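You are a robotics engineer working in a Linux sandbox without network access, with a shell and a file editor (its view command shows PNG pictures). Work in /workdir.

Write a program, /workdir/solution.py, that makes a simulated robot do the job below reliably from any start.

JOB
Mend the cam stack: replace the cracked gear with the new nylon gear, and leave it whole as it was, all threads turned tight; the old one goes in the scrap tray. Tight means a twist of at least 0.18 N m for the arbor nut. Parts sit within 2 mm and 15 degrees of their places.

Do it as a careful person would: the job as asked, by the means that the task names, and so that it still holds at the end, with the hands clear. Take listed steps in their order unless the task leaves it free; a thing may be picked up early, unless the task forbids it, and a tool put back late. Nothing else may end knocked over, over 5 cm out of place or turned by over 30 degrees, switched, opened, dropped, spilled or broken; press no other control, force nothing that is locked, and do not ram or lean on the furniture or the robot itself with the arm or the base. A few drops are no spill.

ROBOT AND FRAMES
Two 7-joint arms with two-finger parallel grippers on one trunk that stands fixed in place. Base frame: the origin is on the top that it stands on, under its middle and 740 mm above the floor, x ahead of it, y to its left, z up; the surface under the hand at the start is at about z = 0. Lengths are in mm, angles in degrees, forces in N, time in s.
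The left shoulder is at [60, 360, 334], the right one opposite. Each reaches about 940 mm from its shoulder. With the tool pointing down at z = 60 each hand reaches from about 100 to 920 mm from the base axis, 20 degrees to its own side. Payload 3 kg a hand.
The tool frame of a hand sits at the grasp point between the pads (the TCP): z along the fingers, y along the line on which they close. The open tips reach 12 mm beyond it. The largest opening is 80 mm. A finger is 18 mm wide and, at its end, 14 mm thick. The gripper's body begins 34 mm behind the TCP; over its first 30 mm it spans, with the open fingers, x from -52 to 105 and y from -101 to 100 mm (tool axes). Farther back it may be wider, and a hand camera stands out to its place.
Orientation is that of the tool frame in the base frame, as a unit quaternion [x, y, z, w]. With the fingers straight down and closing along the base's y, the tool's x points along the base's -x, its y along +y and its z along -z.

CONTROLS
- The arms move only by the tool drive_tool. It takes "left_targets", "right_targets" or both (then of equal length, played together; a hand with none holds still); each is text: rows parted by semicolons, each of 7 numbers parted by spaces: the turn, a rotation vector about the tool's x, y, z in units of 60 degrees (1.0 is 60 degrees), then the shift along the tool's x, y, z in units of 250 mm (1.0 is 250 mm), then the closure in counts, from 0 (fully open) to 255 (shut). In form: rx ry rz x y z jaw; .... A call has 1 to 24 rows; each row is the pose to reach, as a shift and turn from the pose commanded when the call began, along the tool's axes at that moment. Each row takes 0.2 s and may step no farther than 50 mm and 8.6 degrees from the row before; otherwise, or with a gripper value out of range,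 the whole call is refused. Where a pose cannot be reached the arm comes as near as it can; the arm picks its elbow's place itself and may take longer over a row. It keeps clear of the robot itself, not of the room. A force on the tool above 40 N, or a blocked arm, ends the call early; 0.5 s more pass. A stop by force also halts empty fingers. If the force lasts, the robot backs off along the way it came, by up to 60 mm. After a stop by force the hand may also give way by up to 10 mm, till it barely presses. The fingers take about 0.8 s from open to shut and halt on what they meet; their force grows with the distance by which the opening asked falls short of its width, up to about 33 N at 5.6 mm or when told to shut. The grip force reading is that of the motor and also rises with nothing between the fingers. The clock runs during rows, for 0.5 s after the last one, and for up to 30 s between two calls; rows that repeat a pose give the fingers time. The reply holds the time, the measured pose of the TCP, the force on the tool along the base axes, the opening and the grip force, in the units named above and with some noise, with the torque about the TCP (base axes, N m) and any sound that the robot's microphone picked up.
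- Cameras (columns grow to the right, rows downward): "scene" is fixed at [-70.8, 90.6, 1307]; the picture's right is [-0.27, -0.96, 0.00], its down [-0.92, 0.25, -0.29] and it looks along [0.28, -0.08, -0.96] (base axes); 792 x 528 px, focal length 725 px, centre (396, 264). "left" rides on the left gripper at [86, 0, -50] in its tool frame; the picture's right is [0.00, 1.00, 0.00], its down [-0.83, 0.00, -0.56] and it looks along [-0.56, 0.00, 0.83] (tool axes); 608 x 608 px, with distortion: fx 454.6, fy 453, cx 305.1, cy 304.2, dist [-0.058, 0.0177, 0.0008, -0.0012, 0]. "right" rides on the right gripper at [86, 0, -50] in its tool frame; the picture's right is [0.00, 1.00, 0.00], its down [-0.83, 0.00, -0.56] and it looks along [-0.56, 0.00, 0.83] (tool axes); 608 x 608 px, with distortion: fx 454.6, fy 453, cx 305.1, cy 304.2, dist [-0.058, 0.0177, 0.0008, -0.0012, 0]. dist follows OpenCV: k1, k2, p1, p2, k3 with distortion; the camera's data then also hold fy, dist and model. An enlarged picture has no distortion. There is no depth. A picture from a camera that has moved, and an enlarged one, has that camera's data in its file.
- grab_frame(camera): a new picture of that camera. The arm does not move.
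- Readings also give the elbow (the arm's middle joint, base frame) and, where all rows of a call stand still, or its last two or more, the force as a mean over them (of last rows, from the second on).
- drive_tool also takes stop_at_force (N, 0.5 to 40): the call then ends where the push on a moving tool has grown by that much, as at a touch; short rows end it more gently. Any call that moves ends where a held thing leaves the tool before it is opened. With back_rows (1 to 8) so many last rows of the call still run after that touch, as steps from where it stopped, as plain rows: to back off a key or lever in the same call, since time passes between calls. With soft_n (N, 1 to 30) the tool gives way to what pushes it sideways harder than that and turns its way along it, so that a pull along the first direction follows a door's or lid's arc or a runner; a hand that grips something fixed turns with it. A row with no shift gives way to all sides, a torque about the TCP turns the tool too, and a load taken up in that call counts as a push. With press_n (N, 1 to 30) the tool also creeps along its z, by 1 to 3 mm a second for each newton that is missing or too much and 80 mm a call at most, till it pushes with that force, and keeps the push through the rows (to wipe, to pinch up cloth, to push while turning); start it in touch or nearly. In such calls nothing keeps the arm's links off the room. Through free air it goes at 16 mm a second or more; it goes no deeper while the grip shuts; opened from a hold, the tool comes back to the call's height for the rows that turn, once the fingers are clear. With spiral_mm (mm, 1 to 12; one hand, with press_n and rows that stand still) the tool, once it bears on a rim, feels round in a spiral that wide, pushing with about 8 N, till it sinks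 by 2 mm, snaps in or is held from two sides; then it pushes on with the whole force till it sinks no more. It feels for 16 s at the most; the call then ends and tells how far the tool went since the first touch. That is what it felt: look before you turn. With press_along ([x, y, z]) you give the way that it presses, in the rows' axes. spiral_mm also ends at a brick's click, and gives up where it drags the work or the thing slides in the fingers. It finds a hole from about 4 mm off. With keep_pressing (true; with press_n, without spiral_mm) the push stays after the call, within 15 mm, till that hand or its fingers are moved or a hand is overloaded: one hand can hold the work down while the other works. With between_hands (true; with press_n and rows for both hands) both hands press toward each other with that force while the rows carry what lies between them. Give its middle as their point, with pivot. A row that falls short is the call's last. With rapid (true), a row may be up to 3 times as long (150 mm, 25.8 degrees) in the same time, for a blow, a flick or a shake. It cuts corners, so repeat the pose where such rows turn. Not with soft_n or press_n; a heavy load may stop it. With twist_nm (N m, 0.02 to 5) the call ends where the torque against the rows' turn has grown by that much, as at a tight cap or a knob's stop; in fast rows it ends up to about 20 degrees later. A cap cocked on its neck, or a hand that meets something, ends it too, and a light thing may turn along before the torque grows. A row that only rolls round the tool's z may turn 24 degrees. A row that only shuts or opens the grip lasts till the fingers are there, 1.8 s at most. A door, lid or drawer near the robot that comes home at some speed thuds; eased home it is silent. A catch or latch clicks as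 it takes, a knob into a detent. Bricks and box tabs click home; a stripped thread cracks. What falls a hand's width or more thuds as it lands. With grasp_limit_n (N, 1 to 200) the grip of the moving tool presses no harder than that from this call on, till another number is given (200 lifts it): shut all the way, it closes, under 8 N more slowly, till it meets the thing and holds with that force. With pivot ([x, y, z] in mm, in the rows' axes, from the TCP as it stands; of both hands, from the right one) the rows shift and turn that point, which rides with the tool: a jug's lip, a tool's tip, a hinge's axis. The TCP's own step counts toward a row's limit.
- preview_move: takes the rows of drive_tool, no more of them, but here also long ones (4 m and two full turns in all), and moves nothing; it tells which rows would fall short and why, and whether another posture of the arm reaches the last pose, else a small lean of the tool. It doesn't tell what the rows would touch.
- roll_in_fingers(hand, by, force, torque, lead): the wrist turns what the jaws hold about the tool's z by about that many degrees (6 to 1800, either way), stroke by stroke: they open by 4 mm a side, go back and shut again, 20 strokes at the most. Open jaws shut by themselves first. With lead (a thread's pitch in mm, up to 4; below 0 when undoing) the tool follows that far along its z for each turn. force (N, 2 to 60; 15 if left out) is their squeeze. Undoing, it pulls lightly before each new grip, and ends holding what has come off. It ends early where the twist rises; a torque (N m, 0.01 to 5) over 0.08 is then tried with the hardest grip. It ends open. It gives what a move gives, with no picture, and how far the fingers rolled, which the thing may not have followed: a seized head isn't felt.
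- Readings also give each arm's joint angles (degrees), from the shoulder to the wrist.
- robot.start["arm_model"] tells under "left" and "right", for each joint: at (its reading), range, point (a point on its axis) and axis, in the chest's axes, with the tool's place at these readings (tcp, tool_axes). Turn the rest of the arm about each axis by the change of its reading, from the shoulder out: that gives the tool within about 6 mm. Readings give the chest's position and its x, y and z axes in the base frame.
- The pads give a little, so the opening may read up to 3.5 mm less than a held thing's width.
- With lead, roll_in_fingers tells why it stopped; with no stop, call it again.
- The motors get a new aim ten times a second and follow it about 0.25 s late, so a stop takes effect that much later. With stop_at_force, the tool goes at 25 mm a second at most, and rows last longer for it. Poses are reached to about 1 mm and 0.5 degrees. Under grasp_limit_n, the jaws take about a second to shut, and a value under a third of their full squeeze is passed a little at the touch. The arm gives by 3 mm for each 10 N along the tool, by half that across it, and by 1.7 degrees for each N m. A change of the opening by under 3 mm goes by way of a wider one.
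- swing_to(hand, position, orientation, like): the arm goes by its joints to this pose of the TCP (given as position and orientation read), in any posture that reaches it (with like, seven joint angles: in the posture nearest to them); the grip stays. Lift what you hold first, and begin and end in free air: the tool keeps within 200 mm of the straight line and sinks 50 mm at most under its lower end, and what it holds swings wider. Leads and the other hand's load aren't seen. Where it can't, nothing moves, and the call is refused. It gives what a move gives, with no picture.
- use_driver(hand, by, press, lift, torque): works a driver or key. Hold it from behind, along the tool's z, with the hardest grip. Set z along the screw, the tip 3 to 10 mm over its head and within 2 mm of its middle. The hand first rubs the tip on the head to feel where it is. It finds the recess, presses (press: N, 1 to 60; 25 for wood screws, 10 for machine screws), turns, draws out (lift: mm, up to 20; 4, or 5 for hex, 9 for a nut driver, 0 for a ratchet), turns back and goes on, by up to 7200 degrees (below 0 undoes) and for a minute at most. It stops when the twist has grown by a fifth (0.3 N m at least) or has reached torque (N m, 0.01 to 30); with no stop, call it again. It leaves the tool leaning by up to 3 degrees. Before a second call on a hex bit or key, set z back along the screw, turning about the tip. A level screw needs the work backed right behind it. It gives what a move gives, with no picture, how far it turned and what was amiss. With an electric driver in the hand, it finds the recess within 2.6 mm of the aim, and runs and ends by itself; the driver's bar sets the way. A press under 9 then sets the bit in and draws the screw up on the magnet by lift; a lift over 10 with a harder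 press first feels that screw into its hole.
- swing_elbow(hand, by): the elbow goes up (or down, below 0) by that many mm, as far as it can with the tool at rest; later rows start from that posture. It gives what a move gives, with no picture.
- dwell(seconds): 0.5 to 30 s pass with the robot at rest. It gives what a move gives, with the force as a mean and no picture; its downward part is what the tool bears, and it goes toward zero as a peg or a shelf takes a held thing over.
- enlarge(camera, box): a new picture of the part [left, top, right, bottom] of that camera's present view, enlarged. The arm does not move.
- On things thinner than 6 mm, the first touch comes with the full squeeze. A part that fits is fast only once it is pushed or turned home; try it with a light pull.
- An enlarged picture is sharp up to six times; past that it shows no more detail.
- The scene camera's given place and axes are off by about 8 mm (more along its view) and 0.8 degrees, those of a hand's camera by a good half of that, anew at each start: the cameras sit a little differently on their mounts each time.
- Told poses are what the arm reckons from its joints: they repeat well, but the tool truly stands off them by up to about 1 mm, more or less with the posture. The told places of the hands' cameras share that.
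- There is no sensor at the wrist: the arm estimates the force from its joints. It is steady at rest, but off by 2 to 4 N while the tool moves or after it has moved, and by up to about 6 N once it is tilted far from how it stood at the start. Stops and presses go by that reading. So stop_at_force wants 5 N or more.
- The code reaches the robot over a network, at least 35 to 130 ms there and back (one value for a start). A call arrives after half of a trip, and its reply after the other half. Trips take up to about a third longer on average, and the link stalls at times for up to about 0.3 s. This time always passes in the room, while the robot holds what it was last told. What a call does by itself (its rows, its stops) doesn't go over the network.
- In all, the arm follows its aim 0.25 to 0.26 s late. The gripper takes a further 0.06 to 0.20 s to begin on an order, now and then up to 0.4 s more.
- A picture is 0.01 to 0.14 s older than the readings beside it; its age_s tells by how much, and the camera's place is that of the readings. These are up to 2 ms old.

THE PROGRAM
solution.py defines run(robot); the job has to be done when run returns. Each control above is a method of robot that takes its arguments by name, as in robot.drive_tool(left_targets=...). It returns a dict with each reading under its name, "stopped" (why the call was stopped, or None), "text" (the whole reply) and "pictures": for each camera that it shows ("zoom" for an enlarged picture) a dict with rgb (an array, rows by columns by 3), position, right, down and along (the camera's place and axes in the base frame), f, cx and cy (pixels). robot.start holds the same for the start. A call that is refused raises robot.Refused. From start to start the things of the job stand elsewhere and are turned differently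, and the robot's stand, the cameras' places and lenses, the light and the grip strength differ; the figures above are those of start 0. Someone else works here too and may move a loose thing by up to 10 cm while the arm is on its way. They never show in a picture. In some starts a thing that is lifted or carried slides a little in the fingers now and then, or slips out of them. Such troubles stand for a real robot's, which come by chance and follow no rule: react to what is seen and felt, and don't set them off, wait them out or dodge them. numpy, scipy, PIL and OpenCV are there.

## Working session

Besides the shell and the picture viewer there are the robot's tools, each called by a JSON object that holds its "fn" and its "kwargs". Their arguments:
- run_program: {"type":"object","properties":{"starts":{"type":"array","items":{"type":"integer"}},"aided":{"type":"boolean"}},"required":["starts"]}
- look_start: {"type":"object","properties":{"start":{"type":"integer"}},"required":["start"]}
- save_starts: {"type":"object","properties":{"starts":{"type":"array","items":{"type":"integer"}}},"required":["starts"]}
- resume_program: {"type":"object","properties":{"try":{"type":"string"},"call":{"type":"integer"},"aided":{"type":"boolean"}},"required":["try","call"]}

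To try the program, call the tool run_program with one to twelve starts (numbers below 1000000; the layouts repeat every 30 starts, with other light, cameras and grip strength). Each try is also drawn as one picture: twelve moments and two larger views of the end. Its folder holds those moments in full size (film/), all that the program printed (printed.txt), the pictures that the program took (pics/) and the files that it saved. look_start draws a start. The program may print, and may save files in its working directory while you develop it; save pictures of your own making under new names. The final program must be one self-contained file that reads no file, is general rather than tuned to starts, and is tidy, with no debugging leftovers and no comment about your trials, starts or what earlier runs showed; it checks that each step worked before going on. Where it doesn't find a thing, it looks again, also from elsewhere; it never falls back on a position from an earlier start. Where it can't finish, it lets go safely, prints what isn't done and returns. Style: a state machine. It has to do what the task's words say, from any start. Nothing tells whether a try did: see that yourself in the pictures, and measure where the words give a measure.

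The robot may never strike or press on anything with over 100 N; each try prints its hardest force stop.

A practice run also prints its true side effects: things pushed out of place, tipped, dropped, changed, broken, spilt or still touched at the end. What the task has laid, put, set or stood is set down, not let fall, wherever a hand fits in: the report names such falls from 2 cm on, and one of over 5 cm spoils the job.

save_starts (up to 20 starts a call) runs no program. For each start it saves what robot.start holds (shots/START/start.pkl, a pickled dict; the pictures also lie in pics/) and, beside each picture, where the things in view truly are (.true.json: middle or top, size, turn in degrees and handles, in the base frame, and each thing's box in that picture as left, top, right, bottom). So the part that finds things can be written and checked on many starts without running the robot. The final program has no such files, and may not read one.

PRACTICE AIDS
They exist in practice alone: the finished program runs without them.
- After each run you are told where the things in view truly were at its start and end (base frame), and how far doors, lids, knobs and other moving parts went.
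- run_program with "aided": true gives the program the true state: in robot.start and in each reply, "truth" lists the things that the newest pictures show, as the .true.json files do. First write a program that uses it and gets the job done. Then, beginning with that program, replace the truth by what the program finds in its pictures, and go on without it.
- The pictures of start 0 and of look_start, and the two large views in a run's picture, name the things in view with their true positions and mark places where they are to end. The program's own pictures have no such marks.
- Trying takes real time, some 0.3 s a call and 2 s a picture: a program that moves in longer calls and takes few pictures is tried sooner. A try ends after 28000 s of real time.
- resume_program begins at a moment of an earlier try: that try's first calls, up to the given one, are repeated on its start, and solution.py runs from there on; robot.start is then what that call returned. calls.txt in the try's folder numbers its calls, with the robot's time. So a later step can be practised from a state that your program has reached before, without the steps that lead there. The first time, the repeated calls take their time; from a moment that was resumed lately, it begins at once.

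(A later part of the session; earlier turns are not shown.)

```bash
cd /workdir && sed -n 420,700p src/6_job.py
```

```text
        """Pick up a part that has fallen onto the holder or into the tray, if a hand gets at it yet."""
        return State.CHOOSE if any(self.pick_up(part) for part in self.bench.strays()) else State.PROCEED

    def proceed(self):
        """With empty hands, take the stack further down or further up."""
        level = len(self.bench.stack)
        if level > self.placed:
            return State.APPRAISE
        return State.INSPECT if level == len(self.wanted) and self.bench.is_scrapped() else State.FETCH

    def search(self):
        """Look for whatever is missing: on the arbor, then from one survey pose after another."""
        bench = self.bench
        parts = [thing for thing in bench.missing() if isinstance(thing, Part) and not self.arm.load]
        if bench.holder.pose is not None and bench.nut not in bench.stack:
            for part in parts:
                self.spot_on_arbor(part)
        for station in 2 * (STATIONS + FURTHER_STATIONS):
            plan = self.survey(station) if bench.missing() else None
            for thing in bench.missing() if plan else []:
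                self.spot(plan, thing)
        if bench.missing():
            raise Stuck("the %s is nowhere to be seen" % bench.missing()[0].name)
        for part in parts:
            if part in bench.loose() and self.over(part):
                self.sight_part(part)
        return State.CHOOSE

    def appraise(self):
        """Look at the uppermost part on the arbor and decide whether it stays."""
        self.sight_top()
        belongs = self.bench.stack == self.wanted[:self.placed + 1]
        if self.bench.nut in self.bench.stack:
            return State.SCREW_DOWN if belongs else State.UNSCREW
        if not belongs or place(self.top)[2] > SEATED or abs(yaw(self.top)) > SQUARE:
            return State.LIFT_OFF
        self.placed += 1
        return State.CHOOSE

    def unscrew(self):
        """Turn the nut off its thread and lift it clear."""
        for _ in range(6):
            self.take_nut()
            arm = self.arm
            arm.roll(by=-ROLL, force=30, lead=-PITCH)
            if arm.holds(self.bench.nut) and arm.squeeze(self.bench.nut):
                arm.load, arm.hold = self.bench.stack.pop(), inv(shift(z=NUT_LIFT) @ grip_pose(0, 0))
                return self.draw_off()
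            self.leave_nut()
        raise Setback("the nut did not come off")

    def draw_off(self):
        """Raise the load until it is clear of the stud."""
        arm, bench = self.arm, self.bench
        below = STUD_TOP - place(inv(bench.holder.pose) @ arm.pose @ arm.hold)[2]
        if not self.lift(below + 3):
            bench.stack.append(self.let_go())
            raise Setback("the %s sticks on the arbor" % bench.stack[-1].name)
        arm.rise(17)
        self.sight_load()
        return State.CHOOSE

    def lift_off(self):
        """Take the uppermost cam or gear off the arbor."""
        bench = self.bench
        part, rise, spin = bench.stack[-1], place(self.top)[2], yaw(self.top)
        pose = bench.seat(len(bench.stack) - 1) @ shift(z=rise * (rise > SEATED)) @ turn(z=spin * (abs(spin) > SQUARE))
        grip = pose @ grip_pose(0, SLANT)
        above = shift(z=STUD_TOP + 30 - place(inv(bench.holder.pose) @ pose)[2]) @ grip
        if not self.go([[above, grip]], part.width + GAPE, but=[bench.holder]):
            raise Stuck("no hand gets at the %s" % part.name)
        self.close_on(part, pose, grip)
        bench.stack.pop()
        return self.draw_off()

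    def park(self):
        """Lay the load on a free spot of the board, from where it can be taken for mounting."""
        arm, part = self.arm, self.arm.load
        spots = [spot for spot in self.bench.free_spots(part)
                 if all(norm(spot - awkward) > 40 for awkward in self.awkward_spots)]
        skews = [heading_of(inv(part.lying(arm.pose @ arm.hold)) @ arm.pose)] if part.period else (0, -90, 180)
        handy = [(spot, facing + skew) for spot, facing in self.handy_ways(part, spots) for skew in skews]
        anyhow = itertools.product(spots, headings_round(heading_of(arm.pose), 45))
        poses = self.go(self.placings(handy), part.width + 8) or self.go(self.placings(anyhow), part.width + 8)
        if not poses:
            raise Stuck("there is no free spot for the %s" % part.name)
        self.set_down(poses[1])
        return State.CHOOSE

    def scrap(self):
        """Lay the cracked gear in the middle of the scrap tray."""
        tray = self.bench.tray
        for _ in range(3):
            before = tray.pose
            middle = carry(before, [0, 0, TRAY_FLOOR])
            spots = [(middle, heading) for heading in headings_round(heading_of(self.arm.pose))]
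            choices = [[shift(z=35) @ hover, tool] for hover, tool in self.placings(spots)]
            poses = self.go(choices, self.arm.load.width + 8)
            if not poses or any(part.lies_on(tray) for part in self.bench.loose()):
                return State.PARK
            self.sight_level(tray)
            if norm(step_to(before, tray.pose)) < 6:
                self.sight_load()
                self.set_down(self.placings([(carry(tray.pose, [0, 0, TRAY_FLOOR]), heading_of(poses[1]))])[0][1])
                break
        return State.CHOOSE

    def fetch(self):
        """Pick up the part that is due."""
        bench = self.bench
        part = self.wanted[len(bench.stack)] if bench.is_scrapped() else bench.old_gear
        if not self.pick_up(part):
            raise Stuck("no hand gets at the %s" % part.name)
        return State.CHOOSE

    def turn_over(self):
        """Pass a part that is held by its underside to the other hand, which takes it by its top."""
        giver, part, pilot = self.arm, self.arm.load, self.pilot
        taker = next(arm for arm in self.arms if arm is not giver)
        for arm in (giver, taker):
            pilot.untangle(arm)
        self.use(taker)
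        self.use(giver)
        offer, free_face = pilot.station(giver, *MEETING) @ turn(z=45), part.lying(giver.hold)
        grips = [offer @ free_face @ grip_pose(heading_of(inv(free_face)) + across, 0) for across in (90, -90)]
        grip = max(grips, key=lambda tool: tool[2, 0])
        taker.opening = part.width + GAPE
        if not all(pilot.travel(arm, tool @ shift(z=-STANDOFF)) for arm, tool in ((giver, offer), (taker, grip))):
            raise Stuck("the hands do not meet to turn the %s over" % part.name)
        giver.move(offer)
        taker.move(grip @ shift(z=-part.height - 10))
        taker.feel(grip, 2, force=12)
        if taker.squeeze(part):
            taker.load, taker.hold, giver.load = part, inv(taker.pose) @ giver.pose @ giver.hold, None
            self.use(taker)
        empty = giver if taker.load else taker
        empty.set_jaws(part.width + GAPE)
        for arm in (empty, self.arm):
            arm.move(arm.aim.pose @ shift(z=-STANDOFF))
            pilot.untangle(arm)
        if empty is taker:
            raise Setback("the %s hand did not take over the %s" % (taker.side, part.name))
        self.sight_load()
        return State.CHOOSE

    def mount(self):
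        """Put the load onto the arbor: a gear or a cam down to its seat, the nut onto the stud."""
        bench, arm, part = self.bench, self.arm, self.arm.load
        if not self.go([[bench.holder.pose @ shift(z=STUD_TOP + 22) @ inv(arm.hold)]], part.width):
            raise Stuck("the hand does not get the %s over the arbor" % part.name)
        if not (self.sight_load() and self.mountable()):
            return State.PARK
        self.sight_level(bench.holder)
        arbor = bench.holder.pose @ turn(z=RETRY_SPINS[self.misfits % len(RETRY_SPINS)])
        seat = place(inv(arbor) @ bench.seat(len(bench.stack)))[2]
        # A bore's flat passes close to the stud, so the part starts down a little to that side.
        aside = -0.9 * (part is not bench.nut)
        # Each stage: shift along the holder's x, height, stride, and how far short it may end.
        stages = [(0, STUD_TOP - 6, 1, 4)] if part is bench.nut else [
            (aside, SHOULDER + 6, 1.5, 3), (0, SHOULDER - 5, 1.2, 3), (0, seat + 2, 4, 7), (0, seat - 0.7, 1, 9)]
        for height in (11, 4):
            arm.move(arbor @ shift(aside, 0, STUD_TOP + height) @ inv(arm.hold))
        for x, height, stride, slack in stages:
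            if not self.slide_on(arbor @ shift(x, 0, height), stride, slack):
                self.misfits += 1
                raise Setback("the %s did not go onto the arbor" % part.name)
        self.misfits = 0
        bench.stack.append(self.let_go())
        arm.rise(arbor[2, 3] + STUD_TOP + 45 - place(arm.pose)[2])
        return State.CHOOSE

    def screw_down(self):
        """Run the nut down its thread until the twist rises."""
        for _ in range(4):
            self.take_nut()
            stopped = self.arm.roll(by=ROLL, force=30, lead=PITCH, torque=TIGHT + 0.06)
            self.leave_nut()
            if stopped:
                break
        return State.TIGHTEN

    def tighten(self):
        """Feel that the nut is down on the stack, twist it with the full grip and prove the torque."""
        if self.take_nut() > SEATED:
            self.placed -= 1
            raise Setback("the nut has not come down onto the stack")
        arm, grip = self.arm, self.arm.aim.pose
        for _ in range(3):
            arm.set_jaws(0)
            arm.drive([grip @ turn(z=angle) for angle in range(3, TWIST + 1, 3)], twist_nm=0.6)
            arm.set_jaws(self.bench.nut.width + GAPE)
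            arm.move(grip)
        stopped = arm.roll(by=180, force=30, lead=PITCH, torque=TIGHT + 0.03)
        self.leave_nut()
        if "torque asked" not in (stopped or ""):
            raise Setback("the nut is not tight yet")
        self.placed += 1
        return State.CHOOSE

    def inspect(self):
        """See that the top cam has kept its turn under the nut, and that the cracked gear lies in the tray."""
        bench, cams = self.bench, len(self.cam_order)
        view = self.sight_top()
        view.hide(carry(bench.seat(cams + 1), bench.nut.surface * [1.05, 1.05, 1]))
        score, off = self.on_arbor(view, self.cam_order[-1], cams)
        if score > FOUND and abs(yaw(off)) > SQUARE + 3:
            self.placed = 1
            raise Setback("the cams have turned with the nut")
        if self.over(bench.tray):
            self.sight_level(bench.tray)
            self.sight_part(bench.old_gear)
        return State.RETIRE if bench.is_scrapped() else State.CHOOSE

    def recover(self):
        """Get the hand free and up after a step that failed."""
        arm = self.arm
        if not arm.load:
            arm.set_jaws(float(arm.read("width")) + 8)
        arm.feel(shift(z=max(20, BOARD_TOP + STUD_TOP + 45 - place(arm.pose)[2])) @ arm.pose, 5, force=15)
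        return State.CHOOSE if self.bench.board else State.START

    def give_up(self):
        """Lay what is held on a free spot."""
        self.recover()
        if self.arm.load:
            self.park()
        return State.RETIRE

    def unload(self):
        """Lower what is held straight down until something bears it, and let go."""
        arm = self.arm
        if arm.load:
            arm.feel(shift(z=BOARD_TOP - arm.pose[2, 3]) @ arm.aim.pose, 3, force=8)
            self.let_go()
            arm.rise(HOVER)
        return State.RETIRE

    def retire(self):
        """Take the hands away."""
        for arm in self.arms:
            self.pilot.rest(arm)
        return State.REPORT

    def report(self):
        """Say what has been done and what has not."""
        undone = ["the %s is not in its place on the arbor" % part.name for part in self.wanted[self.placed:-1]]
        undone += ["the arbor nut is not tight on the mended stack"] * (self.placed < len(self.wanted))
        undone += ["the cracked gear is not in the scrap tray"] * (not self.bench.is_scrapped())
        print("Not done: %s." % "; ".join(undone) if undone else
              "Done: the stack stands on the nylon gear, its nut is tight, and the cracked gear is in the tray.")
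        return State.END


# Where a state of the wind-down leads if it fails.
LAST_RESORTS = {State.GIVE_UP: State.UNLOAD, State.UNLOAD: State.RETIRE, State.RETIRE: State.REPORT}


def run(robot):
    job, state, steps, setbacks = Job(robot), State.START, 0, 0
    while state is not State.END:
        steps += 1
        try:
            if steps == MOST_STEPS:
                raise Stuck("the job makes no headway")
            state = getattr(job, state.value)()
        except (Setback, robot.Refused) as trouble:
            print("Setback: %s" % trouble)
            setbacks += 1
            state = LAST_RESORTS.get(state, State.RECOVER if setbacks < MOST_SETBACKS else State.GIVE_UP)
        except Stuck as trouble:
            print("Cannot go on: %s" % trouble)
            state = LAST_RESORTS.get(state, State.GIVE_UP)
```

```bash
cd /workdir && cat src/4_arm.py && cat dev/drift.py && ls runs | tail -15 && ls runs/031_start15
```

```text
# ---------------------------------------------------------------------------------- arms

class Chain:
    """Kinematics of one arm, with its elbow kept upright."""

    def __init__(self, model, chest):
        self.at = np.array(model["at"], float)
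        self.low, self.high = np.array(model["range"], float).T
        self.low[3] = 30
        self.points = np.array(model["point"]) + chest
        self.axes = np.array(model["axis"], float)
        self.tool = shift(*(np.array(model["tcp"]) + chest))
        self.tool[:3, :3] = Rotation.from_matrix(np.transpose(model["tool_axes"])).as_matrix()
        self.solved = {}

    def forward(self, joints):
        """Tool pose, and a point and the axis of each joint."""
        link, points, axes = np.eye(4), [], []
        for point, axis, angle in zip(self.points, self.axes, joints - self.at):
            points.append(carry(link, point))
            axes.append(link[:3, :3] @ axis)
            link = link @ shift(*point) @ turn(*(axis * angle)) @ shift(*-point)
        return link @ self.tool, np.array(points), np.array(axes)

    def solve(self, goal):
        """Joint angles for the goal and their least distance from a limit (below 0: out of reach)."""
        key = goal.round(3).tobytes()
        if key not in self.solved:
            self.solved[key] = self.home_in(goal)
        return self.solved[key]

    def forearm(self, goal):
        """Frame of the forearm with the tool at the goal: at the wrist, y along its axis, z away from the elbow."""
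        _, points, axes = self.forward(self.solve(goal)[0])
        along = axes[4] * np.sign(axes[4] @ (points[5] - points[3]))
        frame = shift(*points[5])
        frame[:3, :3] = np.transpose([np.cross(axes[5], along), axes[5], along])
        return frame

    def home_in(self, goal):
        away = place(goal) - self.points[0]
        joints = np.array([self.axes[0, 2] * math.degrees(math.atan2(away[1], away[0])), 10, 0, 125, 0, 50, 0])
        joints[6] = self.axes[6, 2] * (heading_of(goal) - heading_of(self.forward(joints)[0]))
        for _ in range(25):
            tool, points, axes = self.forward(joints)
            error = step_to(tool, goal) * [1, 1, 1, 3, 3, 3]
            if norm(error) < 1:
                middle = (self.low + self.high) / 2
                joints = middle + wrap(joints - middle)
                return joints, np.minimum(joints - self.low, self.high - joints).min()
            rates = np.c_[np.radians(np.cross(axes, place(tool) - points)), 3 * axes]
            rates[2] = 0
            change = np.linalg.solve(rates @ rates.T + 0.02 * np.eye(7), rates @ error)
            joints = joints + change / max(1, abs(change).max() / 25)
        return joints, -90.0


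def paced(poses, stride):
    """Poses along a path, one for each row, easing in and out."""
    steps = [step_to(a, b) for a, b in zip(poses, poses[1:])]
    marks = np.cumsum([0] + [max(norm(s[:3]) / stride, norm(s[3:]) / 8.2, 1e-6) for s in steps])
    count = math.ceil(marks[-1])
    shares = np.cumsum([0.3, 0.7] + [1] * (count - 1) + [0.3]) if count > 1 else np.ones(1)
    where = np.interp(shares / shares[-1] * marks[-1], marks, range(len(marks)))
    legs = np.minimum(where.astype(int), len(steps) - 1)
    return [nudge(poses[leg], steps[leg] * (at - leg)) for leg, at in zip(legs, where)]


class Aim:
    """Estimate of the commanded pose. Rows count from it, and friction scatters the tool round it."""

    SCATTER = np.diag([0.45] * 3 + [0.25] * 3) ** 2

    def __init__(self, measured):
        self.pose, self.doubt = measured, 3 * self.SCATTER

    def advance(self, goal):
        lever = np.eye(6)
        lever[:3, 3:] = np.radians(np.cross(np.eye(3), place(goal) - place(self.pose))).T
        self.pose, self.doubt = goal, lever @ self.doubt @ lever.T + 0.01 * self.SCATTER

    def correct(self, measured):
        miss = step_to(self.pose, measured)
        if miss @ inv(self.doubt + self.SCATTER) @ miss > 40:
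            self.doubt = self.doubt + 9 * self.SCATTER
        gain = self.doubt @ inv(self.doubt + self.SCATTER)
        self.pose, self.doubt = nudge(self.pose, gain @ miss), self.doubt - gain @ self.doubt


class Arm:
    """One arm with its gripper and its camera."""

    def __init__(self, robot, side):
        self.robot, self.side = robot, side
        self.reply = robot.start
        self.chain = Chain(robot.start["arm_model"][side], robot.start["chest position"])
        self.shoulder = self.chain.points[0]
        self.aim = Aim(self.pose)
        self.opening = FULLY_OPEN
        self.mount = CAMERA_MOUNT
        self.pad_view = None
        self.load = None
        self.hold = None

    def read(self, name):
        return np.array(self.reply[self.side + "_" + name], float)

    @property
    def pose(self):
        pose = shift(*self.read("position"))
        pose[:3, :3] = Rotation.from_quat(self.read("orientation")).as_matrix()
        return pose

    def rows(self, poses):
        """The poses as this hand's rows; a turn may run on past half a circle."""
        back, spin, rows = inv(self.aim.pose), np.zeros(3), []
        jaw = round(255 * (1 - self.opening / FULLY_OPEN))
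        for pose in poses:
            short = rotvec(back @ pose)
            ways = np.array([short, short * (1 - 360 / max(norm(short), 1e-6))])
            spin = ways[norm(ways - spin, axis=1).argmin()] if norm(spin) > 90 else short
            rows.append(" ".join("%.5f" % v for v in (*spin / 60, *place(back @ pose) / 250)) + " %d" % jaw)
        return {self.side + "_targets": "; ".join(rows)}

    def can_follow(self, poses):
        try:
            return "every row is in reach" in self.robot.preview_move(**self.rows(poses))["text"]
        except self.robot.Refused:
            return False

    def drive(self, poses, **options):
        """Play the poses as rows; returns why the arm stopped early, or None."""
        while poses:
            poses = paced([self.aim.pose, poses[0]], 48) + poses[1:]
            batch, poses = poses[:21], poses[21:]
            self.reply = self.robot.drive_tool(**self.rows(batch), **options)
            self.aim.advance(batch[-1])
            if self.reply["stopped"] or "out of reach" in self.reply["text"]:
                self.aim = Aim(self.pose)
                return self.reply["stopped"] or "out of reach"
        return None

    def follow(self, *legs):
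        """Move through free air along the legs, each a list of poses."""
        poses = [pose for leg in legs for pose in paced(leg, 30 if self.load else 44)]
        stopped = self.drive(poses + poses[-1:])
        self.check_load()
        if stopped:
            raise Setback("the %s arm stopped on its way: %s" % (self.side, stopped))
        self.aim.correct(self.pose)

    def move(self, goal):
        self.follow([self.aim.pose, goal])

    def rise(self, height):
        self.move(shift(z=height) @ self.aim.pose)

    def feel(self, goal, stride, force):
        """Move slowly toward the goal; True if a touch ended the move."""
        start = self.aim.pose
        step = step_to(start, goal)
        count = math.ceil(max(norm(step[:3]) / stride, norm(step[3:]) / 4, 1))
        stopped = self.drive([nudge(start, step * (k + 1) / count) for k in range(count)], stop_at_force=force)
        self.check_load()
        return bool(stopped)

    def feel_round(self):
        """Bear down on a rim and feel round in a small spiral until the load sinks."""
        self.drive([self.aim.pose] * 3, press_n=8, spiral_mm=3, press_along=(-self.pose[2, :3]).tolist())
        self.aim = Aim(self.pose)
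        self.check_load()

    def set_jaws(self, opening):
        self.opening = min(opening, FULLY_OPEN)
        self.drive([self.aim.pose] * 2)

    def holds(self, part):
        return abs(self.read("width") - part.width) < 3.5

    def squeeze(self, part):
        """Grip with the full force, but so that emptied fingers do not shut on the arbor; True if held."""
        self.set_jaws(part.width - 14)
        return self.holds(part)

    def check_load(self):
        if self.load and self.read("width") < self.load.width - 8:
            lost, self.load = self.load, None
            lost.pose = None
            raise Setback("the %s slipped out of the fingers" % lost.name)

    def roll(self, **options):
        """Turn a nut stroke by stroke; returns why the turning ended early, or None."""
        self.reply = self.robot.roll_in_fingers(hand=self.side, **options)
        self.aim = Aim(self.pose)
        return self.reply["stopped"]

    def raise_elbow(self):
        """Bring the elbow back up if it has drifted sideways."""
        joints = self.read("joint angles")
        if abs(math.sin(math.radians(joints[1])) * math.sin(math.radians(joints[2]))) > 0.1:
            self.reply = self.robot.swing_elbow(hand=self.side, by=200)
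            self.aim.correct(self.pose)
            self.check_load()

    def swing(self, goal):
        """Go to the goal by the joints, into the upright posture."""
        self.reply = self.robot.swing_to(
            hand=self.side, position=place(goal).tolist(), like=self.chain.solve(goal)[0].tolist(),
            orientation=Rotation.from_matrix(goal[:3, :3]).as_quat().tolist())
        self.aim = Aim(self.pose)
        self.check_load()
        if self.reply["stopped"]:
            raise Setback("the %s arm stopped in a swing: %s" % (self.side, self.reply["stopped"]))

    def picture(self, point=None, radius=0):
        """The camera's whole view, or the part within radius of a point."""
        centre, half = np.array([304, 304]), 304
        if point is not None:
            seen = carry(inv(self.pose @ self.mount), point)
            scale = self.robot.start["pictures"][self.side]["f"] / max(seen[2], 20)
            half = int(np.clip(radius * scale, 52, 304))
            centre = np.clip(304 + seen[:2] * scale, half, 608 - half).astype(int)
        box = np.r_[centre - half, centre + half].tolist()
        return View(self, self.robot.enlarge(camera=self.side, box=box)["pictures"]["zoom"])


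import re,glob,sys,numpy as np
np.set_printoptions(precision=1,suppress=True,linewidth=200,floatmode='fixed',sign=' ')
D=[]
for f in sorted(sum([glob.glob('/workdir/runs/%s*/log.txt'%a) for a in sys.argv[1:]],[])):
    st='';P=[];k=None
    for l in open(f):
        if l.startswith('=='):
            st=l.split()[1]
            if st=='scrap' and k is None: k=len(P)-1
        m=re.search(r'fit_level arbor holder \S+ \((\S+) (\S+)',l)
        if m and st in('appraise','inspect'): P.append([float(m[1]),float(m[2])])
    P=np.array(P); t=np.round(P[0]/10)*10
    d=np.r_[P[0]-t,P[1]-P[0],P[k]-P[1],P[-2]-P[k],P[-1]-P[-2],P[-1]-P[0]]; D.append(d); print(f[14:26],d.reshape(-1,2).round(1).tolist())
print('first-true, unscrew, down, up, screw, total'); print(np.mean(D,0).round(2).reshape(-1,2).tolist()); print(np.std(D,0).round(2).reshape(-1,2).tolist())
030_start67
030_start68
030_start69
030_start72
030_start73
031_start15
031_start16
031_start17
031_start18
031_start19
031_start20
031_start21
031_start22
031_start23
031_start24
calls.txt
film
film.png
pics
printed.txt
solution.py
```

```bash
cd /workdir && python3 dev/drift.py 029 030; sed -n 1,159p src/2_models.py | grep -n -i -E "holder|nut|STUD|SHOULDER|BOARD" ; cat dev/debug.py; cat dev/st.sh
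```

```text
029_start31/ [[0.1, -0.2], [-0.2, 0.0], [-0.1, 0.0], [-0.2, -0.2], [0.3, -0.2], [-0.2, -0.4]]
029_start60/ [[-0.8, 0.1], [-0.3, -0.5], [0.2, 0.1], [-0.3, 0.0], [0.0, -0.1], [-0.4, -0.5]]
029_start62/ [[0.0, 0.0], [-0.2, 0.4], [-0.1, -0.5], [0.1, 0.0], [-0.4, 0.1], [-0.6, 0.0]]
029_start63/ [[-0.6, 0.5], [-0.2, -0.3], [0.3, -0.1], [-0.7, -0.1], [-0.1, -0.1], [-0.7, -0.6]]
029_start64/ [[-1.0, -0.7], [-0.4, -0.3], [0.0, 0.0], [-0.2, 0.2], [-0.1, -0.4], [-0.7, -0.5]]
029_start65/ [[-0.5, -0.8], [-0.3, -0.2], [-0.3, -0.1], [0.1, -0.5], [-0.3, -0.2], [-0.8, -1.0]]
029_start70/ [[-0.4, 1.0], [-0.2, -0.2], [0.0, 0.1], [0.0, 0.4], [-0.2, -0.4], [-0.4, -0.1]]
029_start71/ [[-0.5, -0.6], [-0.7, -0.1], [1.0, -0.8], [-0.6, -0.1], [-0.3, 0.0], [-0.6, -1.0]]
029_start73/ [[-0.3, -0.5], [-0.1, 0.0], [1.3, -1.9], [-0.3, 0.1], [-0.2, -0.3], [0.7, -2.1]]
029_start74/ [[-1.0, 0.0], [-0.6, 0.0], [0.0, 0.0], [-0.4, -0.3], [-0.6, -0.3], [-1.6, -0.6]]
030_start60/ [[-0.8, 0.0], [-0.1, -0.3], [-0.1, 0.2], [-0.4, -0.4], [-0.2, -0.3], [-0.8, -0.8]]
030_start61/ [[-0.3, -0.2], [-0.3, 0.0], [0.2, -0.2], [-0.2, -0.1], [0.3, -0.1], [0.0, -0.4]]
030_start66/ [[-0.5, -0.3], [-0.3, -0.1], [0.2, -0.1], [-0.4, 0.0], [0.0, -0.1], [-0.5, -0.3]]
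030_start67/ [[0.7, -0.5], [-0.3, 0.1], [0.2, -0.2], [-0.1, -0.3], [0.2, 0.0], [0.0, -0.4]]
030_start68/ [[-0.3, -0.1], [-0.7, -0.1], [0.2, 0.0], [0.0, 0.0], [-0.1, -0.4], [-0.6, -0.5]]
030_start69/ [[-0.7, -0.2], [0.0, -0.2], [0.0, 0.4], [-0.4, -0.3], [-0.3, -0.2], [-0.7, -0.3]]
030_start72/ [[1.6, -1.6], [-0.2, -0.4], [0.0, 0.2], [0.0, -0.3], [0.8, 0.1], [0.6, -0.4]]
030_start73/ [[-0.1, -0.5], [-0.5, -0.3], [0.0, 0.0], [-0.2, -0.1], [-0.2, -0.3], [-0.9, -0.7]]
first-true, unscrew, down, up, screw, total
[[-0.3, -0.26], [-0.31, -0.14], [0.17, -0.16], [-0.23, -0.11], [-0.08, -0.18], [-0.46, -0.59]]
[[0.61, 0.53], [0.19, 0.2], [0.38, 0.49], [0.22, 0.22], [0.31, 0.16], [0.52, 0.45]]
88:def make_nut():
90:    return Part("arbor nut", "steel", 14, 15, 27.4, 0, *faces)
93:def make_holder():
98:               grid([-6, 6], [-6, 6], np.linspace(24, STUD_TOP, 10))]
99:    return Thing("arbor holder", "slate", 77, 32, np.vstack(edges), np.vstack(surface))
114:BOARD_TOP = 11.0
117:SHOULDER = 81.3
118:STUD_TOP = 96.0


# ======== DEBUG (development only) ========
import pickle, time, traceback
np.set_printoptions(precision=2, suppress=True, linewidth=220)
LOG = open('log.txt', 'w'); VIEWS = []; CUR = {}
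def log(*a): print(*a, file=LOG); LOG.flush()
def ps(T): return 'None' if T is None else '(%.1f %.1f %.1f y%.1f t%.1f)' % (*place(T), yaw(T), tilt(T))
class Spy:
    def __init__(s, r): s.r = r; s.start = r.start; s.Refused = r.Refused
    def __getattr__(s, n):
        f = getattr(s.r, n)
        def g(**k):
            try: o = f(**k)
            except s.Refused as e: log('   REFUSED', n, e); raise
            if n == 'preview_move':
                if 'every row' not in o['text']: log('   preview', o['text'][:260].replace('\n', ' '))
            elif n != 'enlarge':
                sd = k.get('hand') or ('left' if 'left_targets' in k else 'right')
                ex = [l for l in o['text'].split('\n') if not l.startswith(('time_s', 'left', 'right_', 'right j', 'chest', 'stopped', 'truth'))]
                T = np.eye(4); T[:3, :3] = Rotation.from_quat(o[sd + '_orientation']).as_matrix()
                log('   ', n[:5], sd[0], 't%.1f' % o['time_s'], {a[:4]: b for a, b in k.items() if 'targets' not in a and a not in ('hand', 'like', 'orientation', 'position')} or '', o[sd + '_position'], 'h%.1f s%.1f' % (heading_of(T), 180 - tilt(T)), 'F', o[sd + '_force'], 'Tz', o[sd + '_wrist_torque'][2], 'w', o[sd + '_width'], 'q', [round(x) for x in o[sd + '_joint angles']], (o['stopped'] or '')[:200], ex or '')
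            return o
        return g
_vi = View.__init__
def vi(s, arm, pic):
    _vi(s, arm, pic); s.n = len(VIEWS); s.fits = []
    VIEWS.append(dict(side=arm.side, reply={k: x for k, x in arm.reply.items() if k not in ('pictures', 'arm_model')}, png=cv2.imencode('.png', s.rgb.astype(np.uint8))[1], tool=s.tool, f=s.focal, c=s.centre, mount=arm.mount, fits=s.fits))
View.__init__ = vi
def spy_fit(name):
    f = globals()[name]
    def g(view, thing, *a, **k):
        t = time.process_time(); CUR['d'] = CUR.get('d', 0) + 1
        try: r = f(view, thing, *a, **k)
        finally: CUR['d'] -= 1
        if not CUR['d']:
            view.fits.append((name, thing.name, a, k, r, np.packbits(view.hidden))); log('  v%d' % view.n, name, thing.name, '%.2f' % r[0], ps(r[1]), '%.1fs' % (time.process_time() - t))
        return r
    globals()[name] = g
for n in ('fit_part', 'fit_level'): spy_fit(n)
_fp = fit_pose
def fit_pose(*a, **k): CUR['last'] = r = _fp(*a, **k); return r
_oa = Job.on_arbor
def oa(s, view, part, level):
    r = _oa(s, view, part, level); view.fits.append(('fit_face', part.name, (s.bench.seat(level),), {}, CUR['last'], np.packbits(view.hidden)))
    log('  v%d on_arbor' % view.n, part.name, '%.2f rise %.2f' % (r[0], r[1][2, 3]), ps(inv(s.bench.holder.pose) @ CUR['last'][1])); return r
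Job.on_arbor = oa
def spy_state(n):
    f = getattr(Job, n)
    def g(s, *a, **k):
        CUR['job'] = s
        if n not in ('choose', 'proceed', 'sight_load', 'sight_top', 'take_nut'): log('==', n, s.arm.load and s.arm.load.name, 't', s.arm.reply['time_s'])
        try: r = f(s, *a, **k)
        except (Setback, Stuck) as e: log('!!', n, type(e).__name__, e); raise
        if n == 'start': log('mount', step_to(CAMERA_MOUNT, s.arm.mount), ps(s.bench.holder.pose), ps(s.bench.board[0]), s.bench.board[1])
        if n == 'sight_load': g_ = inv(s.arm.hold); log('  grip', r, place(g_), 'h%.1f s%.1f' % (heading_of(g_), 180 - tilt(g_)), 'roll %.1f' % np.degrees(g_[2, 1]))
        if n == 'take_nut': log('  nut rise %.1f' % r)
        return r
    setattr(Job, n, g)
for n in [s.value for s in State if s.value] + ['sight_load', 'sight_top', 'take_nut']: spy_state(n)
_run = run
def run(robot):
    try: _run(Spy(robot))
    except Exception: log(traceback.format_exc()); raise
    finally: pickle.dump(VIEWS, open('views.pkl', 'wb')); print('cpu', round(time.process_time()))
def NUT(job):
    o = job.robot.r.grab_frame(camera=job.arm.side)
    log('  TRUTH', [(t['name'], t['yaw'], t['foot_top_z']) for t in o.get('truth', []) if 'arbor' in t['name']])
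#!/bin/bash
for s in "$@"; do echo "#### $s"; grep -E "^(==|!!)" runs/${s/_/_start}/log.txt | grep -v "== appraise" | awk '{printf "%s|", $0}' | sed -E 's/== //g; s/ None//g; s/ t ([0-9]+)\.[0-9]+/ \1/g; s/ cam//g; s/arbor //g; s/ gear//g' | cut -c1-1500; echo; done
```

```bash
cd /workdir && cat src/5_bench.py | sed -n 1,130p
```

```text
# ----------------------------------------------------------------------------- the bench

class Bench:
    """What is known of the things, and which room they leave the hands."""

    def __init__(self, arms):
        self.arms = arms
        self.holder, self.tray, self.nut = make_holder(), make_tray(), make_nut()
        self.old_gear, self.new_gear = make_gear("cracked gear", "yellow"), make_gear("nylon gear", "white")
        self.cams = [make_cam(*cam) for cam in CAMS]
        self.things = [self.holder, self.tray, self.new_gear, self.old_gear, *self.cams, self.nut]
        self.stack = [self.old_gear, *self.cams, self.nut]
        self.board = None
        self.bumps = []
        mast = [grid(range(-30, 91, 15), (-45, -22, 0, 22, 45), (40, 70, 100))]
        mast += [contour(28, z, 10)[:, 0] + [60 - z / 3, 0, 0] for z in range(130, 600, 40)]
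        columns = [contour(72, z, 20)[:, 0] + arm.shoulder * [1, 1, 0] for arm in arms for z in range(10, 420, 40)]
        self.mast, self.robot_body = np.vstack(mast), np.vstack(mast + columns)

    def missing(self):
        away = self.stack + [arm.load for arm in self.arms]
        return [thing for thing in self.things if thing.pose is None and thing not in away]

    def loose(self):
        return [thing for thing in self.things if isinstance(thing, Part) and thing.pose is not None]

    def strays(self):
        """Loose parts that lie on the holder or in the tray and do not belong there."""
        return [part for part in self.loose() if not (part is self.old_gear and self.is_scrapped())
                and (part.lies_on(self.holder) or part.lies_on(self.tray))]

    def seat(self, level):
        """Pose of the part that has so many parts of the stack below it."""
        return self.holder.pose @ shift(z=COLLAR_TOP + sum(part.height for part in self.stack[:level]))

    def is_scrapped(self):
        if self.old_gear.pose is None or self.tray.pose is None:
            return False
        inside = inv(self.tray.pose) @ self.old_gear.lying(self.old_gear.pose)
        return np.all(abs(place(inside) - [0, 0, TRAY_FLOOR]) < [22, 27, 5]) and tilt(inside) < 10

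    def on_board(self, points, margin=0):
        pose, half = self.board
        return np.all(abs(carry(inv(pose), points)[..., :2]) < half - margin, axis=-1)

    def set_board(self, plans):
        area = np.any([plan.board for plan in plans], axis=0)
        count, labels, stats, _ = cv2.connectedComponentsWithStats(area.astype(np.uint8))
        if count < 2:
            raise Setback("the board is not in view")
        largest = labels == 1 + stats[1:, cv2.CC_STAT_AREA].argmax()
        centre, _, angle = cv2.minAreaRect(PLAN[largest].astype(np.float32))
        pose = shift(*centre, BOARD_TOP) @ turn(z=(angle + 45) % 90 - 45)
        self.board = pose, abs((PLAN[largest] - centre) @ pose[:2, :2]).max(axis=0) + 3

    def obstacles(self, but=()):
        """Points on all that an arm must not touch; the leaflet leans back behind the board."""
        points = [np.empty((0, 3)), *self.bumps]
        if self.board:
            pose, half = self.board
            leaflet = grid([half[0] + 15], np.arange(-half[1], half[1], 20), range(0, 270, 22))
            points.append(carry(pose, leaflet + leaflet[:, 2:] * [0.42, 0, 0]))
        points += [carry(thing.pose, thing.surface) for thing in self.things
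                   if thing.pose is not None and thing not in but]
        if self.holder.pose is not None and self.holder not in but:
            points += [carry(self.seat(level), part.surface) for level, part in enumerate(self.stack)]
        return np.vstack(points)

    def free_spots(self, part):
        """Places on the board with room for the part."""
        board, half = self.board
        rows = [np.r_[size - 30, np.arange(size - 48, 40 - size, -26), 30 - size] for size in half]
        spots = carry(board, grid(*rows, [0]))
        points = self.obstacles()
        low = points[points[:, 2] < 60, :2]
        if self.tray.pose is not None:
            low = np.vstack([low, place(self.tray.pose)[:2]])
        return [spot for spot in spots if norm(low - spot[:2], axis=1).min() > part.radius + 18]

    def headroom(self, points):
        ground = BOARD_TOP * self.on_board(points) if self.board else BOARD_TOP
        return (points[:, 2] - ground).min()

    def hide_stack(self, view, levels):
        """Hide the arbor and the lowest parts on it."""
        view.hide(carry(self.holder.pose, np.vstack([contour(13.5, z, 12)[:, 0] for z in (16, COLLAR_TOP)])))
        self.hide_arbor(view, COLLAR_TOP)
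        for level, part in enumerate(self.stack[:levels]):
            view.hide(carry(self.seat(level), part.surface))

    def hide_arbor(self, view, above):
        if above < STUD_TOP:
            radius = 6.3 if above < SHOULDER else 4
            view.hide(carry(self.holder.pose, np.vstack([contour(radius, z, 12)[:, 0] for z in (above, STUD_TOP)])))


def sweep(start, goal, swing, floor):
    """Tool poses from start to goal, with the heading turning by swing, no lower than floor."""
    leans = [rotvec(inv(attitude(heading_of(pose), 0)) @ pose) for pose in (start, goal)]
    haste = 3 if abs(swing) > 75 else 1
    poses = []
    for share in np.linspace(0, 1, 31):
        lean = leans[0] * max(0, 1 - haste * share) + leans[1] * max(0, 1 - haste * (1 - share))
        x, y, z = place(start) + share * (place(goal) - place(start))
        poses.append(shift(x, y, max(z, floor)) @ attitude(heading_of(start) + share * swing, 0) @ turn(*lean))
    return poses


# Poses of the right arm (x, y, z, heading, slant): in free air over the bench, and out of the way.
HUB = (440, -170, 370, -90, 0)
HOME = (400, -400, 500, -110, 0)


class Pilot:
    """Takes the arms from place to place, one at a time, clear of everything known."""

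    def __init__(self, bench):
        self.bench = bench
        self.at_rest = set()

    def room(self, arm, tool, opening, points, laden=True):
        """Least distance of the hand, its load and the forearm from the points, and of the hand from the robot."""
        around = np.vstack([points, self.bench.robot_body])
        room = gaps(tool, hand_boxes(opening), around).min()
        if arm.load and laden:
            room = min(room, gaps(tool @ arm.hold, arm.load.box, around).min())
        return gaps(arm.chain.forearm(tool), FOREARM, points).min(initial=room) if room > 0 else room

    def ease(self, arm, tools, opening, points, laden=False):
        """1 or more for poses with room and joint travel to spare, 0 or less for unfit ones."""
```

```bash
cd /workdir && grep -n -A70 "== screw_down" runs/029_start74/log.txt | cut -c1-260 | sed -E 's/ q \[[^]]*\]//' | head -80
```

```text
391:== screw_down None t 757.1
392-    drive r t761.6  [318.1, 70.0, 137.2] h-64.9 s0.2 F [1.7, -0.4, -1.0] Tz 0.21 w 13.6  
393-    drive r t762.5  [318.0, 70.0, 137.2] h-64.8 s0.0 F [1.7, -0.5, -1.1] Tz 0.21 w 13.6  
394-    drive r t765.7 {'stop': 8} [318.3, 70.0, 129.6] h-64.8 s0.0 F [1.6, 1.1, -1.1] Tz 0.24 w 13.6 stopped in row 13 (right hand): the force on the tool changed by as much as was asked; the commanded pose now lies on the row
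395-    drive r t766.7  [318.0, 69.8, 134.3] h-64.8 s0.0 F [1.4, 0.4, -1.3] Tz 0.24 w 13.6  
396-    drive r t768.0  [318.0, 69.8, 134.2] h-64.8 s0.0 F [1.8, 0.5, -1.3] Tz 0.24 w 43.8  
397-    drive r t769.0  [317.8, 69.9, 138.2] h-64.8 s0.0 F [1.7, 1.5, -1.2] Tz 0.22 w 43.8  
398-    drive r t770.6 {'stop': 8} [318.6, 69.1, 123.2] h-65.3 s0.0 F [1.9, 1.0, -0.3] Tz 0.26 w 43.8  
399-    drive r t771.5 {'stop': 8} [318.5, 69.0, 120.0] h-65.3 s0.0 F [1.7, 0.5, -0.5] Tz 0.25 w 43.8  
400-  nut rise 8.2
401-    roll_ r t822.6 {'by': 810, 'forc': 30, 'lead': 1.25, 'torq': 0.24} [318.6, 69.6, 116.4] h-155.8 s0.7 F [2.8, 1.1, -1.0] Tz 0.14 w 41.8  ['fingers rolled: 810.0', 'strokes: 6']
402-    drive r t824.2  [318.6, 69.6, 116.3] h-155.8 s0.7 F [2.9, 0.9, -0.8] Tz 0.13 w 42.9  
403-    drive r t825.1  [317.8, 70.0, 142.6] h-155.8 s0.7 F [2.0, 0.3, -1.4] Tz 0.25 w 42.9  
404-    drive r t829.6  [318.0, 69.1, 137.2] h-65.0 s0.2 F [1.7, -0.4, -1.7] Tz 0.19 w 13.9  
405-    drive r t830.6  [318.0, 69.2, 137.3] h-65.0 s0.2 F [1.6, -0.4, -1.8] Tz 0.19 w 13.9  
406-    drive r t834.1 {'stop': 8} [318.2, 69.5, 126.7] h-65.0 s0.2 F [1.1, -1.1, 0.0] Tz 0.21 w 13.9 stopped in row 15 (right hand): the force on the tool changed by as much as was asked; the commanded pose now lies on the ro
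407-    drive r t835.1  [318.2, 69.8, 131.7] h-65.0 s0.4 F [1.1, -1.0, -1.4] Tz 0.19 w 13.9  
408-    drive r t836.5  [318.2, 69.9, 131.6] h-65.0 s0.4 F [1.2, -0.7, -1.2] Tz 0.19 w 42.9  
409-    drive r t837.4  [318.4, 69.8, 136.2] h-65.0 s0.4 F [1.5, -0.6, -1.4] Tz 0.22 w 42.9  
410-    drive r t839.0 {'stop': 8} [317.5, 69.8, 119.5] h-65.0 s0.4 F [0.9, -0.1, -0.6] Tz 0.18 w 42.9  
411-    drive r t839.9 {'stop': 8} [317.3, 69.7, 116.5] h-65.0 s0.4 F [0.6, 0.1, -0.9] Tz 0.2 w 42.9  
412-  nut rise 5.3
413-    roll_ r t891.0 {'by': 810, 'forc': 30, 'lead': 1.25, 'torq': 0.24} [319.8, 70.1, 113.8] h-155.4 s0.3 F [1.4, 0.7, -0.4] Tz 0.15 w 42.0  ['fingers rolled: 810.0', 'strokes: 6']
414-    drive r t892.5  [319.8, 70.1, 113.8] h-155.4 s0.3 F [1.5, 0.4, -0.3] Tz 0.14 w 42.9  
415-    drive r t893.4  [319.7, 70.1, 140.3] h-155.4 s0.5 F [1.7, 0.7, -0.7] Tz 0.17 w 42.9  
416-    drive r t897.9  [317.8, 69.6, 137.2] h-65.0 s0.3 F [1.5, 0.7, -0.5] Tz 0.27 w 14.1  
417-    drive r t898.9  [317.8, 69.7, 137.2] h-65.0 s0.3 F [1.6, 0.8, -0.6] Tz 0.28 w 14.1  
418-    drive r t903.0 {'stop': 8} [318.3, 69.7, 124.1] h-65.0 s0.3 F [1.1, 0.8, -0.6] Tz 0.25 w 14.1 stopped in row 18 (right hand): the force on the tool changed by as much as was asked; the commanded pose now lies on the ro
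419-    drive r t903.9  [318.4, 69.7, 128.2] h-65.0 s0.3 F [1.3, 1.5, -1.2] Tz 0.19 w 14.1  
420-    drive r t905.3  [318.3, 69.9, 129.2] h-65.0 s0.3 F [1.2, 1.7, -1.4] Tz 0.22 w 42.9  
421-    drive r t906.2  [317.5, 69.2, 133.9] h-65.0 s0.3 F [1.0, 1.8, -1.2] Tz 0.26 w 42.9  
422-    drive r t907.8 {'stop': 8} [318.1, 69.9, 117.4] h-64.9 s0.3 F [1.1, 1.9, -0.4] Tz 0.17 w 42.9  
423-    drive r t908.7 {'stop': 8} [318.0, 69.7, 114.6] h-64.9 s0.3 F [1.2, 1.9, -0.2] Tz 0.16 w 42.9  
424-  nut rise 2.7
425-    roll_ r t956.4 {'by': 810, 'forc': 30, 'lead': 1.25, 'torq': 0.24} [319.8, 69.4, 112.1] h-33.1 s0.6 F [1.3, 0.8, -1.2] Tz 0.17 w 41.8 the twist at the wrist rose to the torque asked for ['fingers rolled: 549.0', 'strok
426-    drive r t957.9  [319.9, 69.4, 112.1] h-33.1 s0.6 F [1.3, 0.7, -1.2] Tz 0.16 w 43.6  
427-    drive r t958.9  [319.1, 69.6, 138.4] h-33.1 s0.6 F [1.1, 1.2, -1.3] Tz 0.15 w 43.6  
428-== tighten None t 958.9
429-    swing r t959.7 {'by': 200} [319.2, 69.6, 138.4] h-33.1 s0.6 F [1.1, 1.1, -1.6] Tz 0.14 w 43.6  ['right hand out of reach, approached as far as the arm can: row 1']
430-    drive r t962.6  [318.9, 69.6, 137.2] h-65.1 s0.3 F [0.5, -0.3, -1.0] Tz 0.3 w 13.6  
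431-    drive r t963.6  [318.9, 69.6, 137.2] h-65.1 s0.3 F [0.7, -0.3, -1.0] Tz 0.3 w 13.6  
432-    drive r t968.0 {'stop': 8} [318.0, 70.0, 122.0] h-65.1 s0.3 F [0.8, -0.2, 0.2] Tz 0.28 w 13.6 stopped in row 20 (right hand): the force on the tool changed by as much as was asked; the commanded pose now lies on the ro
433-    drive r t969.0  [317.9, 69.8, 127.2] h-65.1 s0.3 F [0.5, 0.7, -0.5] Tz 0.25 w 13.6  
434-    drive r t970.4  [317.9, 69.8, 127.1] h-65.1 s0.3 F [0.8, 1.0, -0.7] Tz 0.26 w 43.6  
435-    drive r t971.3  [318.3, 69.7, 130.3] h-65.1 s0.3 F [0.7, 0.6, -0.7] Tz 0.24 w 43.6  
436-    drive r t972.9 {'stop': 8} [318.5, 69.3, 115.5] h-65.0 s0.3 F [1.2, 0.1, 0.1] Tz 0.27 w 43.6  
437-    drive r t973.8 {'stop': 8} [318.2, 69.1, 112.7] h-65.0 s0.3 F [1.2, -0.9, -0.1] Tz 0.3 w 43.6  
438-  nut rise 0.6
439-    drive r t975.2  [319.2, 69.4, 112.7] h-65.1 s0.3 F [3.7, 1.2, -0.7] Tz 0.25 w 27.1  
440-    drive r t980.0 {'twis': 0.6} [318.7, 69.1, 112.9] h-109.4 s0.0 F [5.1, 0.3, -1.0] Tz 0.35 w 27.3  
441-    drive r t981.5  [318.7, 69.1, 112.8] h-109.5 s0.0 F [0.9, 0.3, -0.9] Tz 0.15 w 43.1  
442-    drive r t983.9  [318.1, 69.3, 112.1] h-64.8 s0.4 F [1.6, -0.1, -0.2] Tz 0.13 w 43.1  
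443-    drive r t985.2  [318.9, 69.6, 112.2] h-64.9 s0.3 F [5.1, 1.8, -0.5] Tz 0.19 w 27.3  
444-    drive r t990.8 {'twis': 0.6} [318.6, 69.1, 112.2] h-109.7 s0.2 F [4.1, -1.8, 0.3] Tz 0.28 w 27.3  
445-    drive r t992.0  [318.1, 69.3, 112.1] h-110.2 s0.2 F [1.6, 0.1, -0.4] Tz 0.11 w 43.3  
446-    drive r t994.3  [318.3, 69.4, 112.4] h-65.3 s0.3 F [1.0, 0.2, -0.5] Tz 0.17 w 43.3  
447-    drive r t995.7  [318.8, 69.6, 112.6] h-65.3 s0.3 F [2.7, 0.8, -0.3] Tz 0.19 w 27.3  
448-    drive r t998.2 {'twis': 0.6} [318.7, 69.6, 112.7] h-82.9 s0.2 F [1.5, 0.0, 0.3] Tz 0.22 w 26.6 stopped in row 7 (right hand): the torque grew by the amount asked; the commanded pose is now the measured one 
449-    drive r t999.4  [318.6, 69.6, 112.7] h-82.9 s0.2 F [0.8, 0.6, -0.2] Tz 0.31 w 43.8  
450-    drive r t1001.1  [318.3, 70.1, 112.3] h-64.9 s0.2 F [0.4, -0.1, -0.3] Tz 0.1 w 43.8  
451-    roll_ r t1013.4 {'by': 180, 'forc': 30, 'lead': 1.25, 'torq': 0.21} [318.5, 70.4, 112.2] h-71.6 s0.2 F [1.2, 0.1, -1.2] Tz 0.26 w 42.9 the twist at the wrist rose to the torque asked for ['fingers rolled: 2.0', 'stroke
452-    drive r t1014.4  [318.5, 70.4, 112.2] h-71.6 s0.2 F [1.1, 0.0, -1.2] Tz 0.27 w 42.9  
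453-    drive r t1015.3  [318.1, 70.5, 138.5] h-71.6 s0.2 F [1.2, 0.1, -1.3] Tz 0.14 w 42.9  
454-== inspect None t 1015.3
455-    swing r t1016.2 {'by': 200} [318.1, 70.6, 138.4] h-71.6 s0.2 F [1.2, 0.2, -1.3] Tz 0.14 w 42.9  ['right hand out of reach, approached as far as the arm can: row 1']
456-    drive r t1020.3  [316.8, 69.6, 157.0] h-0.0 s40.0 F [0.6, -0.1, -0.9] Tz 0.12 w 79.9  
457-  v63 fit_level arbor holder 0.89 (317.4 69.4 10.4 y-0.2 t0.0) 0.0s
458-  v63 on_arbor arbor nut 0.87 rise 0.31 (0.4 0.2 84.3 y-0.0 t0.0)
459-  v63 on_arbor black cam 0.86 rise -0.03 (-0.2 0.2 73.0 y-0.3 t0.0)
460-    drive r t1023.2  [393.3, -105.1, 156.0] h-30.0 s19.8 F [1.2, 0.7, -0.9] Tz 0.17 w 79.9  
461-  v64 fit_level scrap tray 0.91 (394.7 -104.0 9.9 y-179.8 t0.0) 0.0s
```

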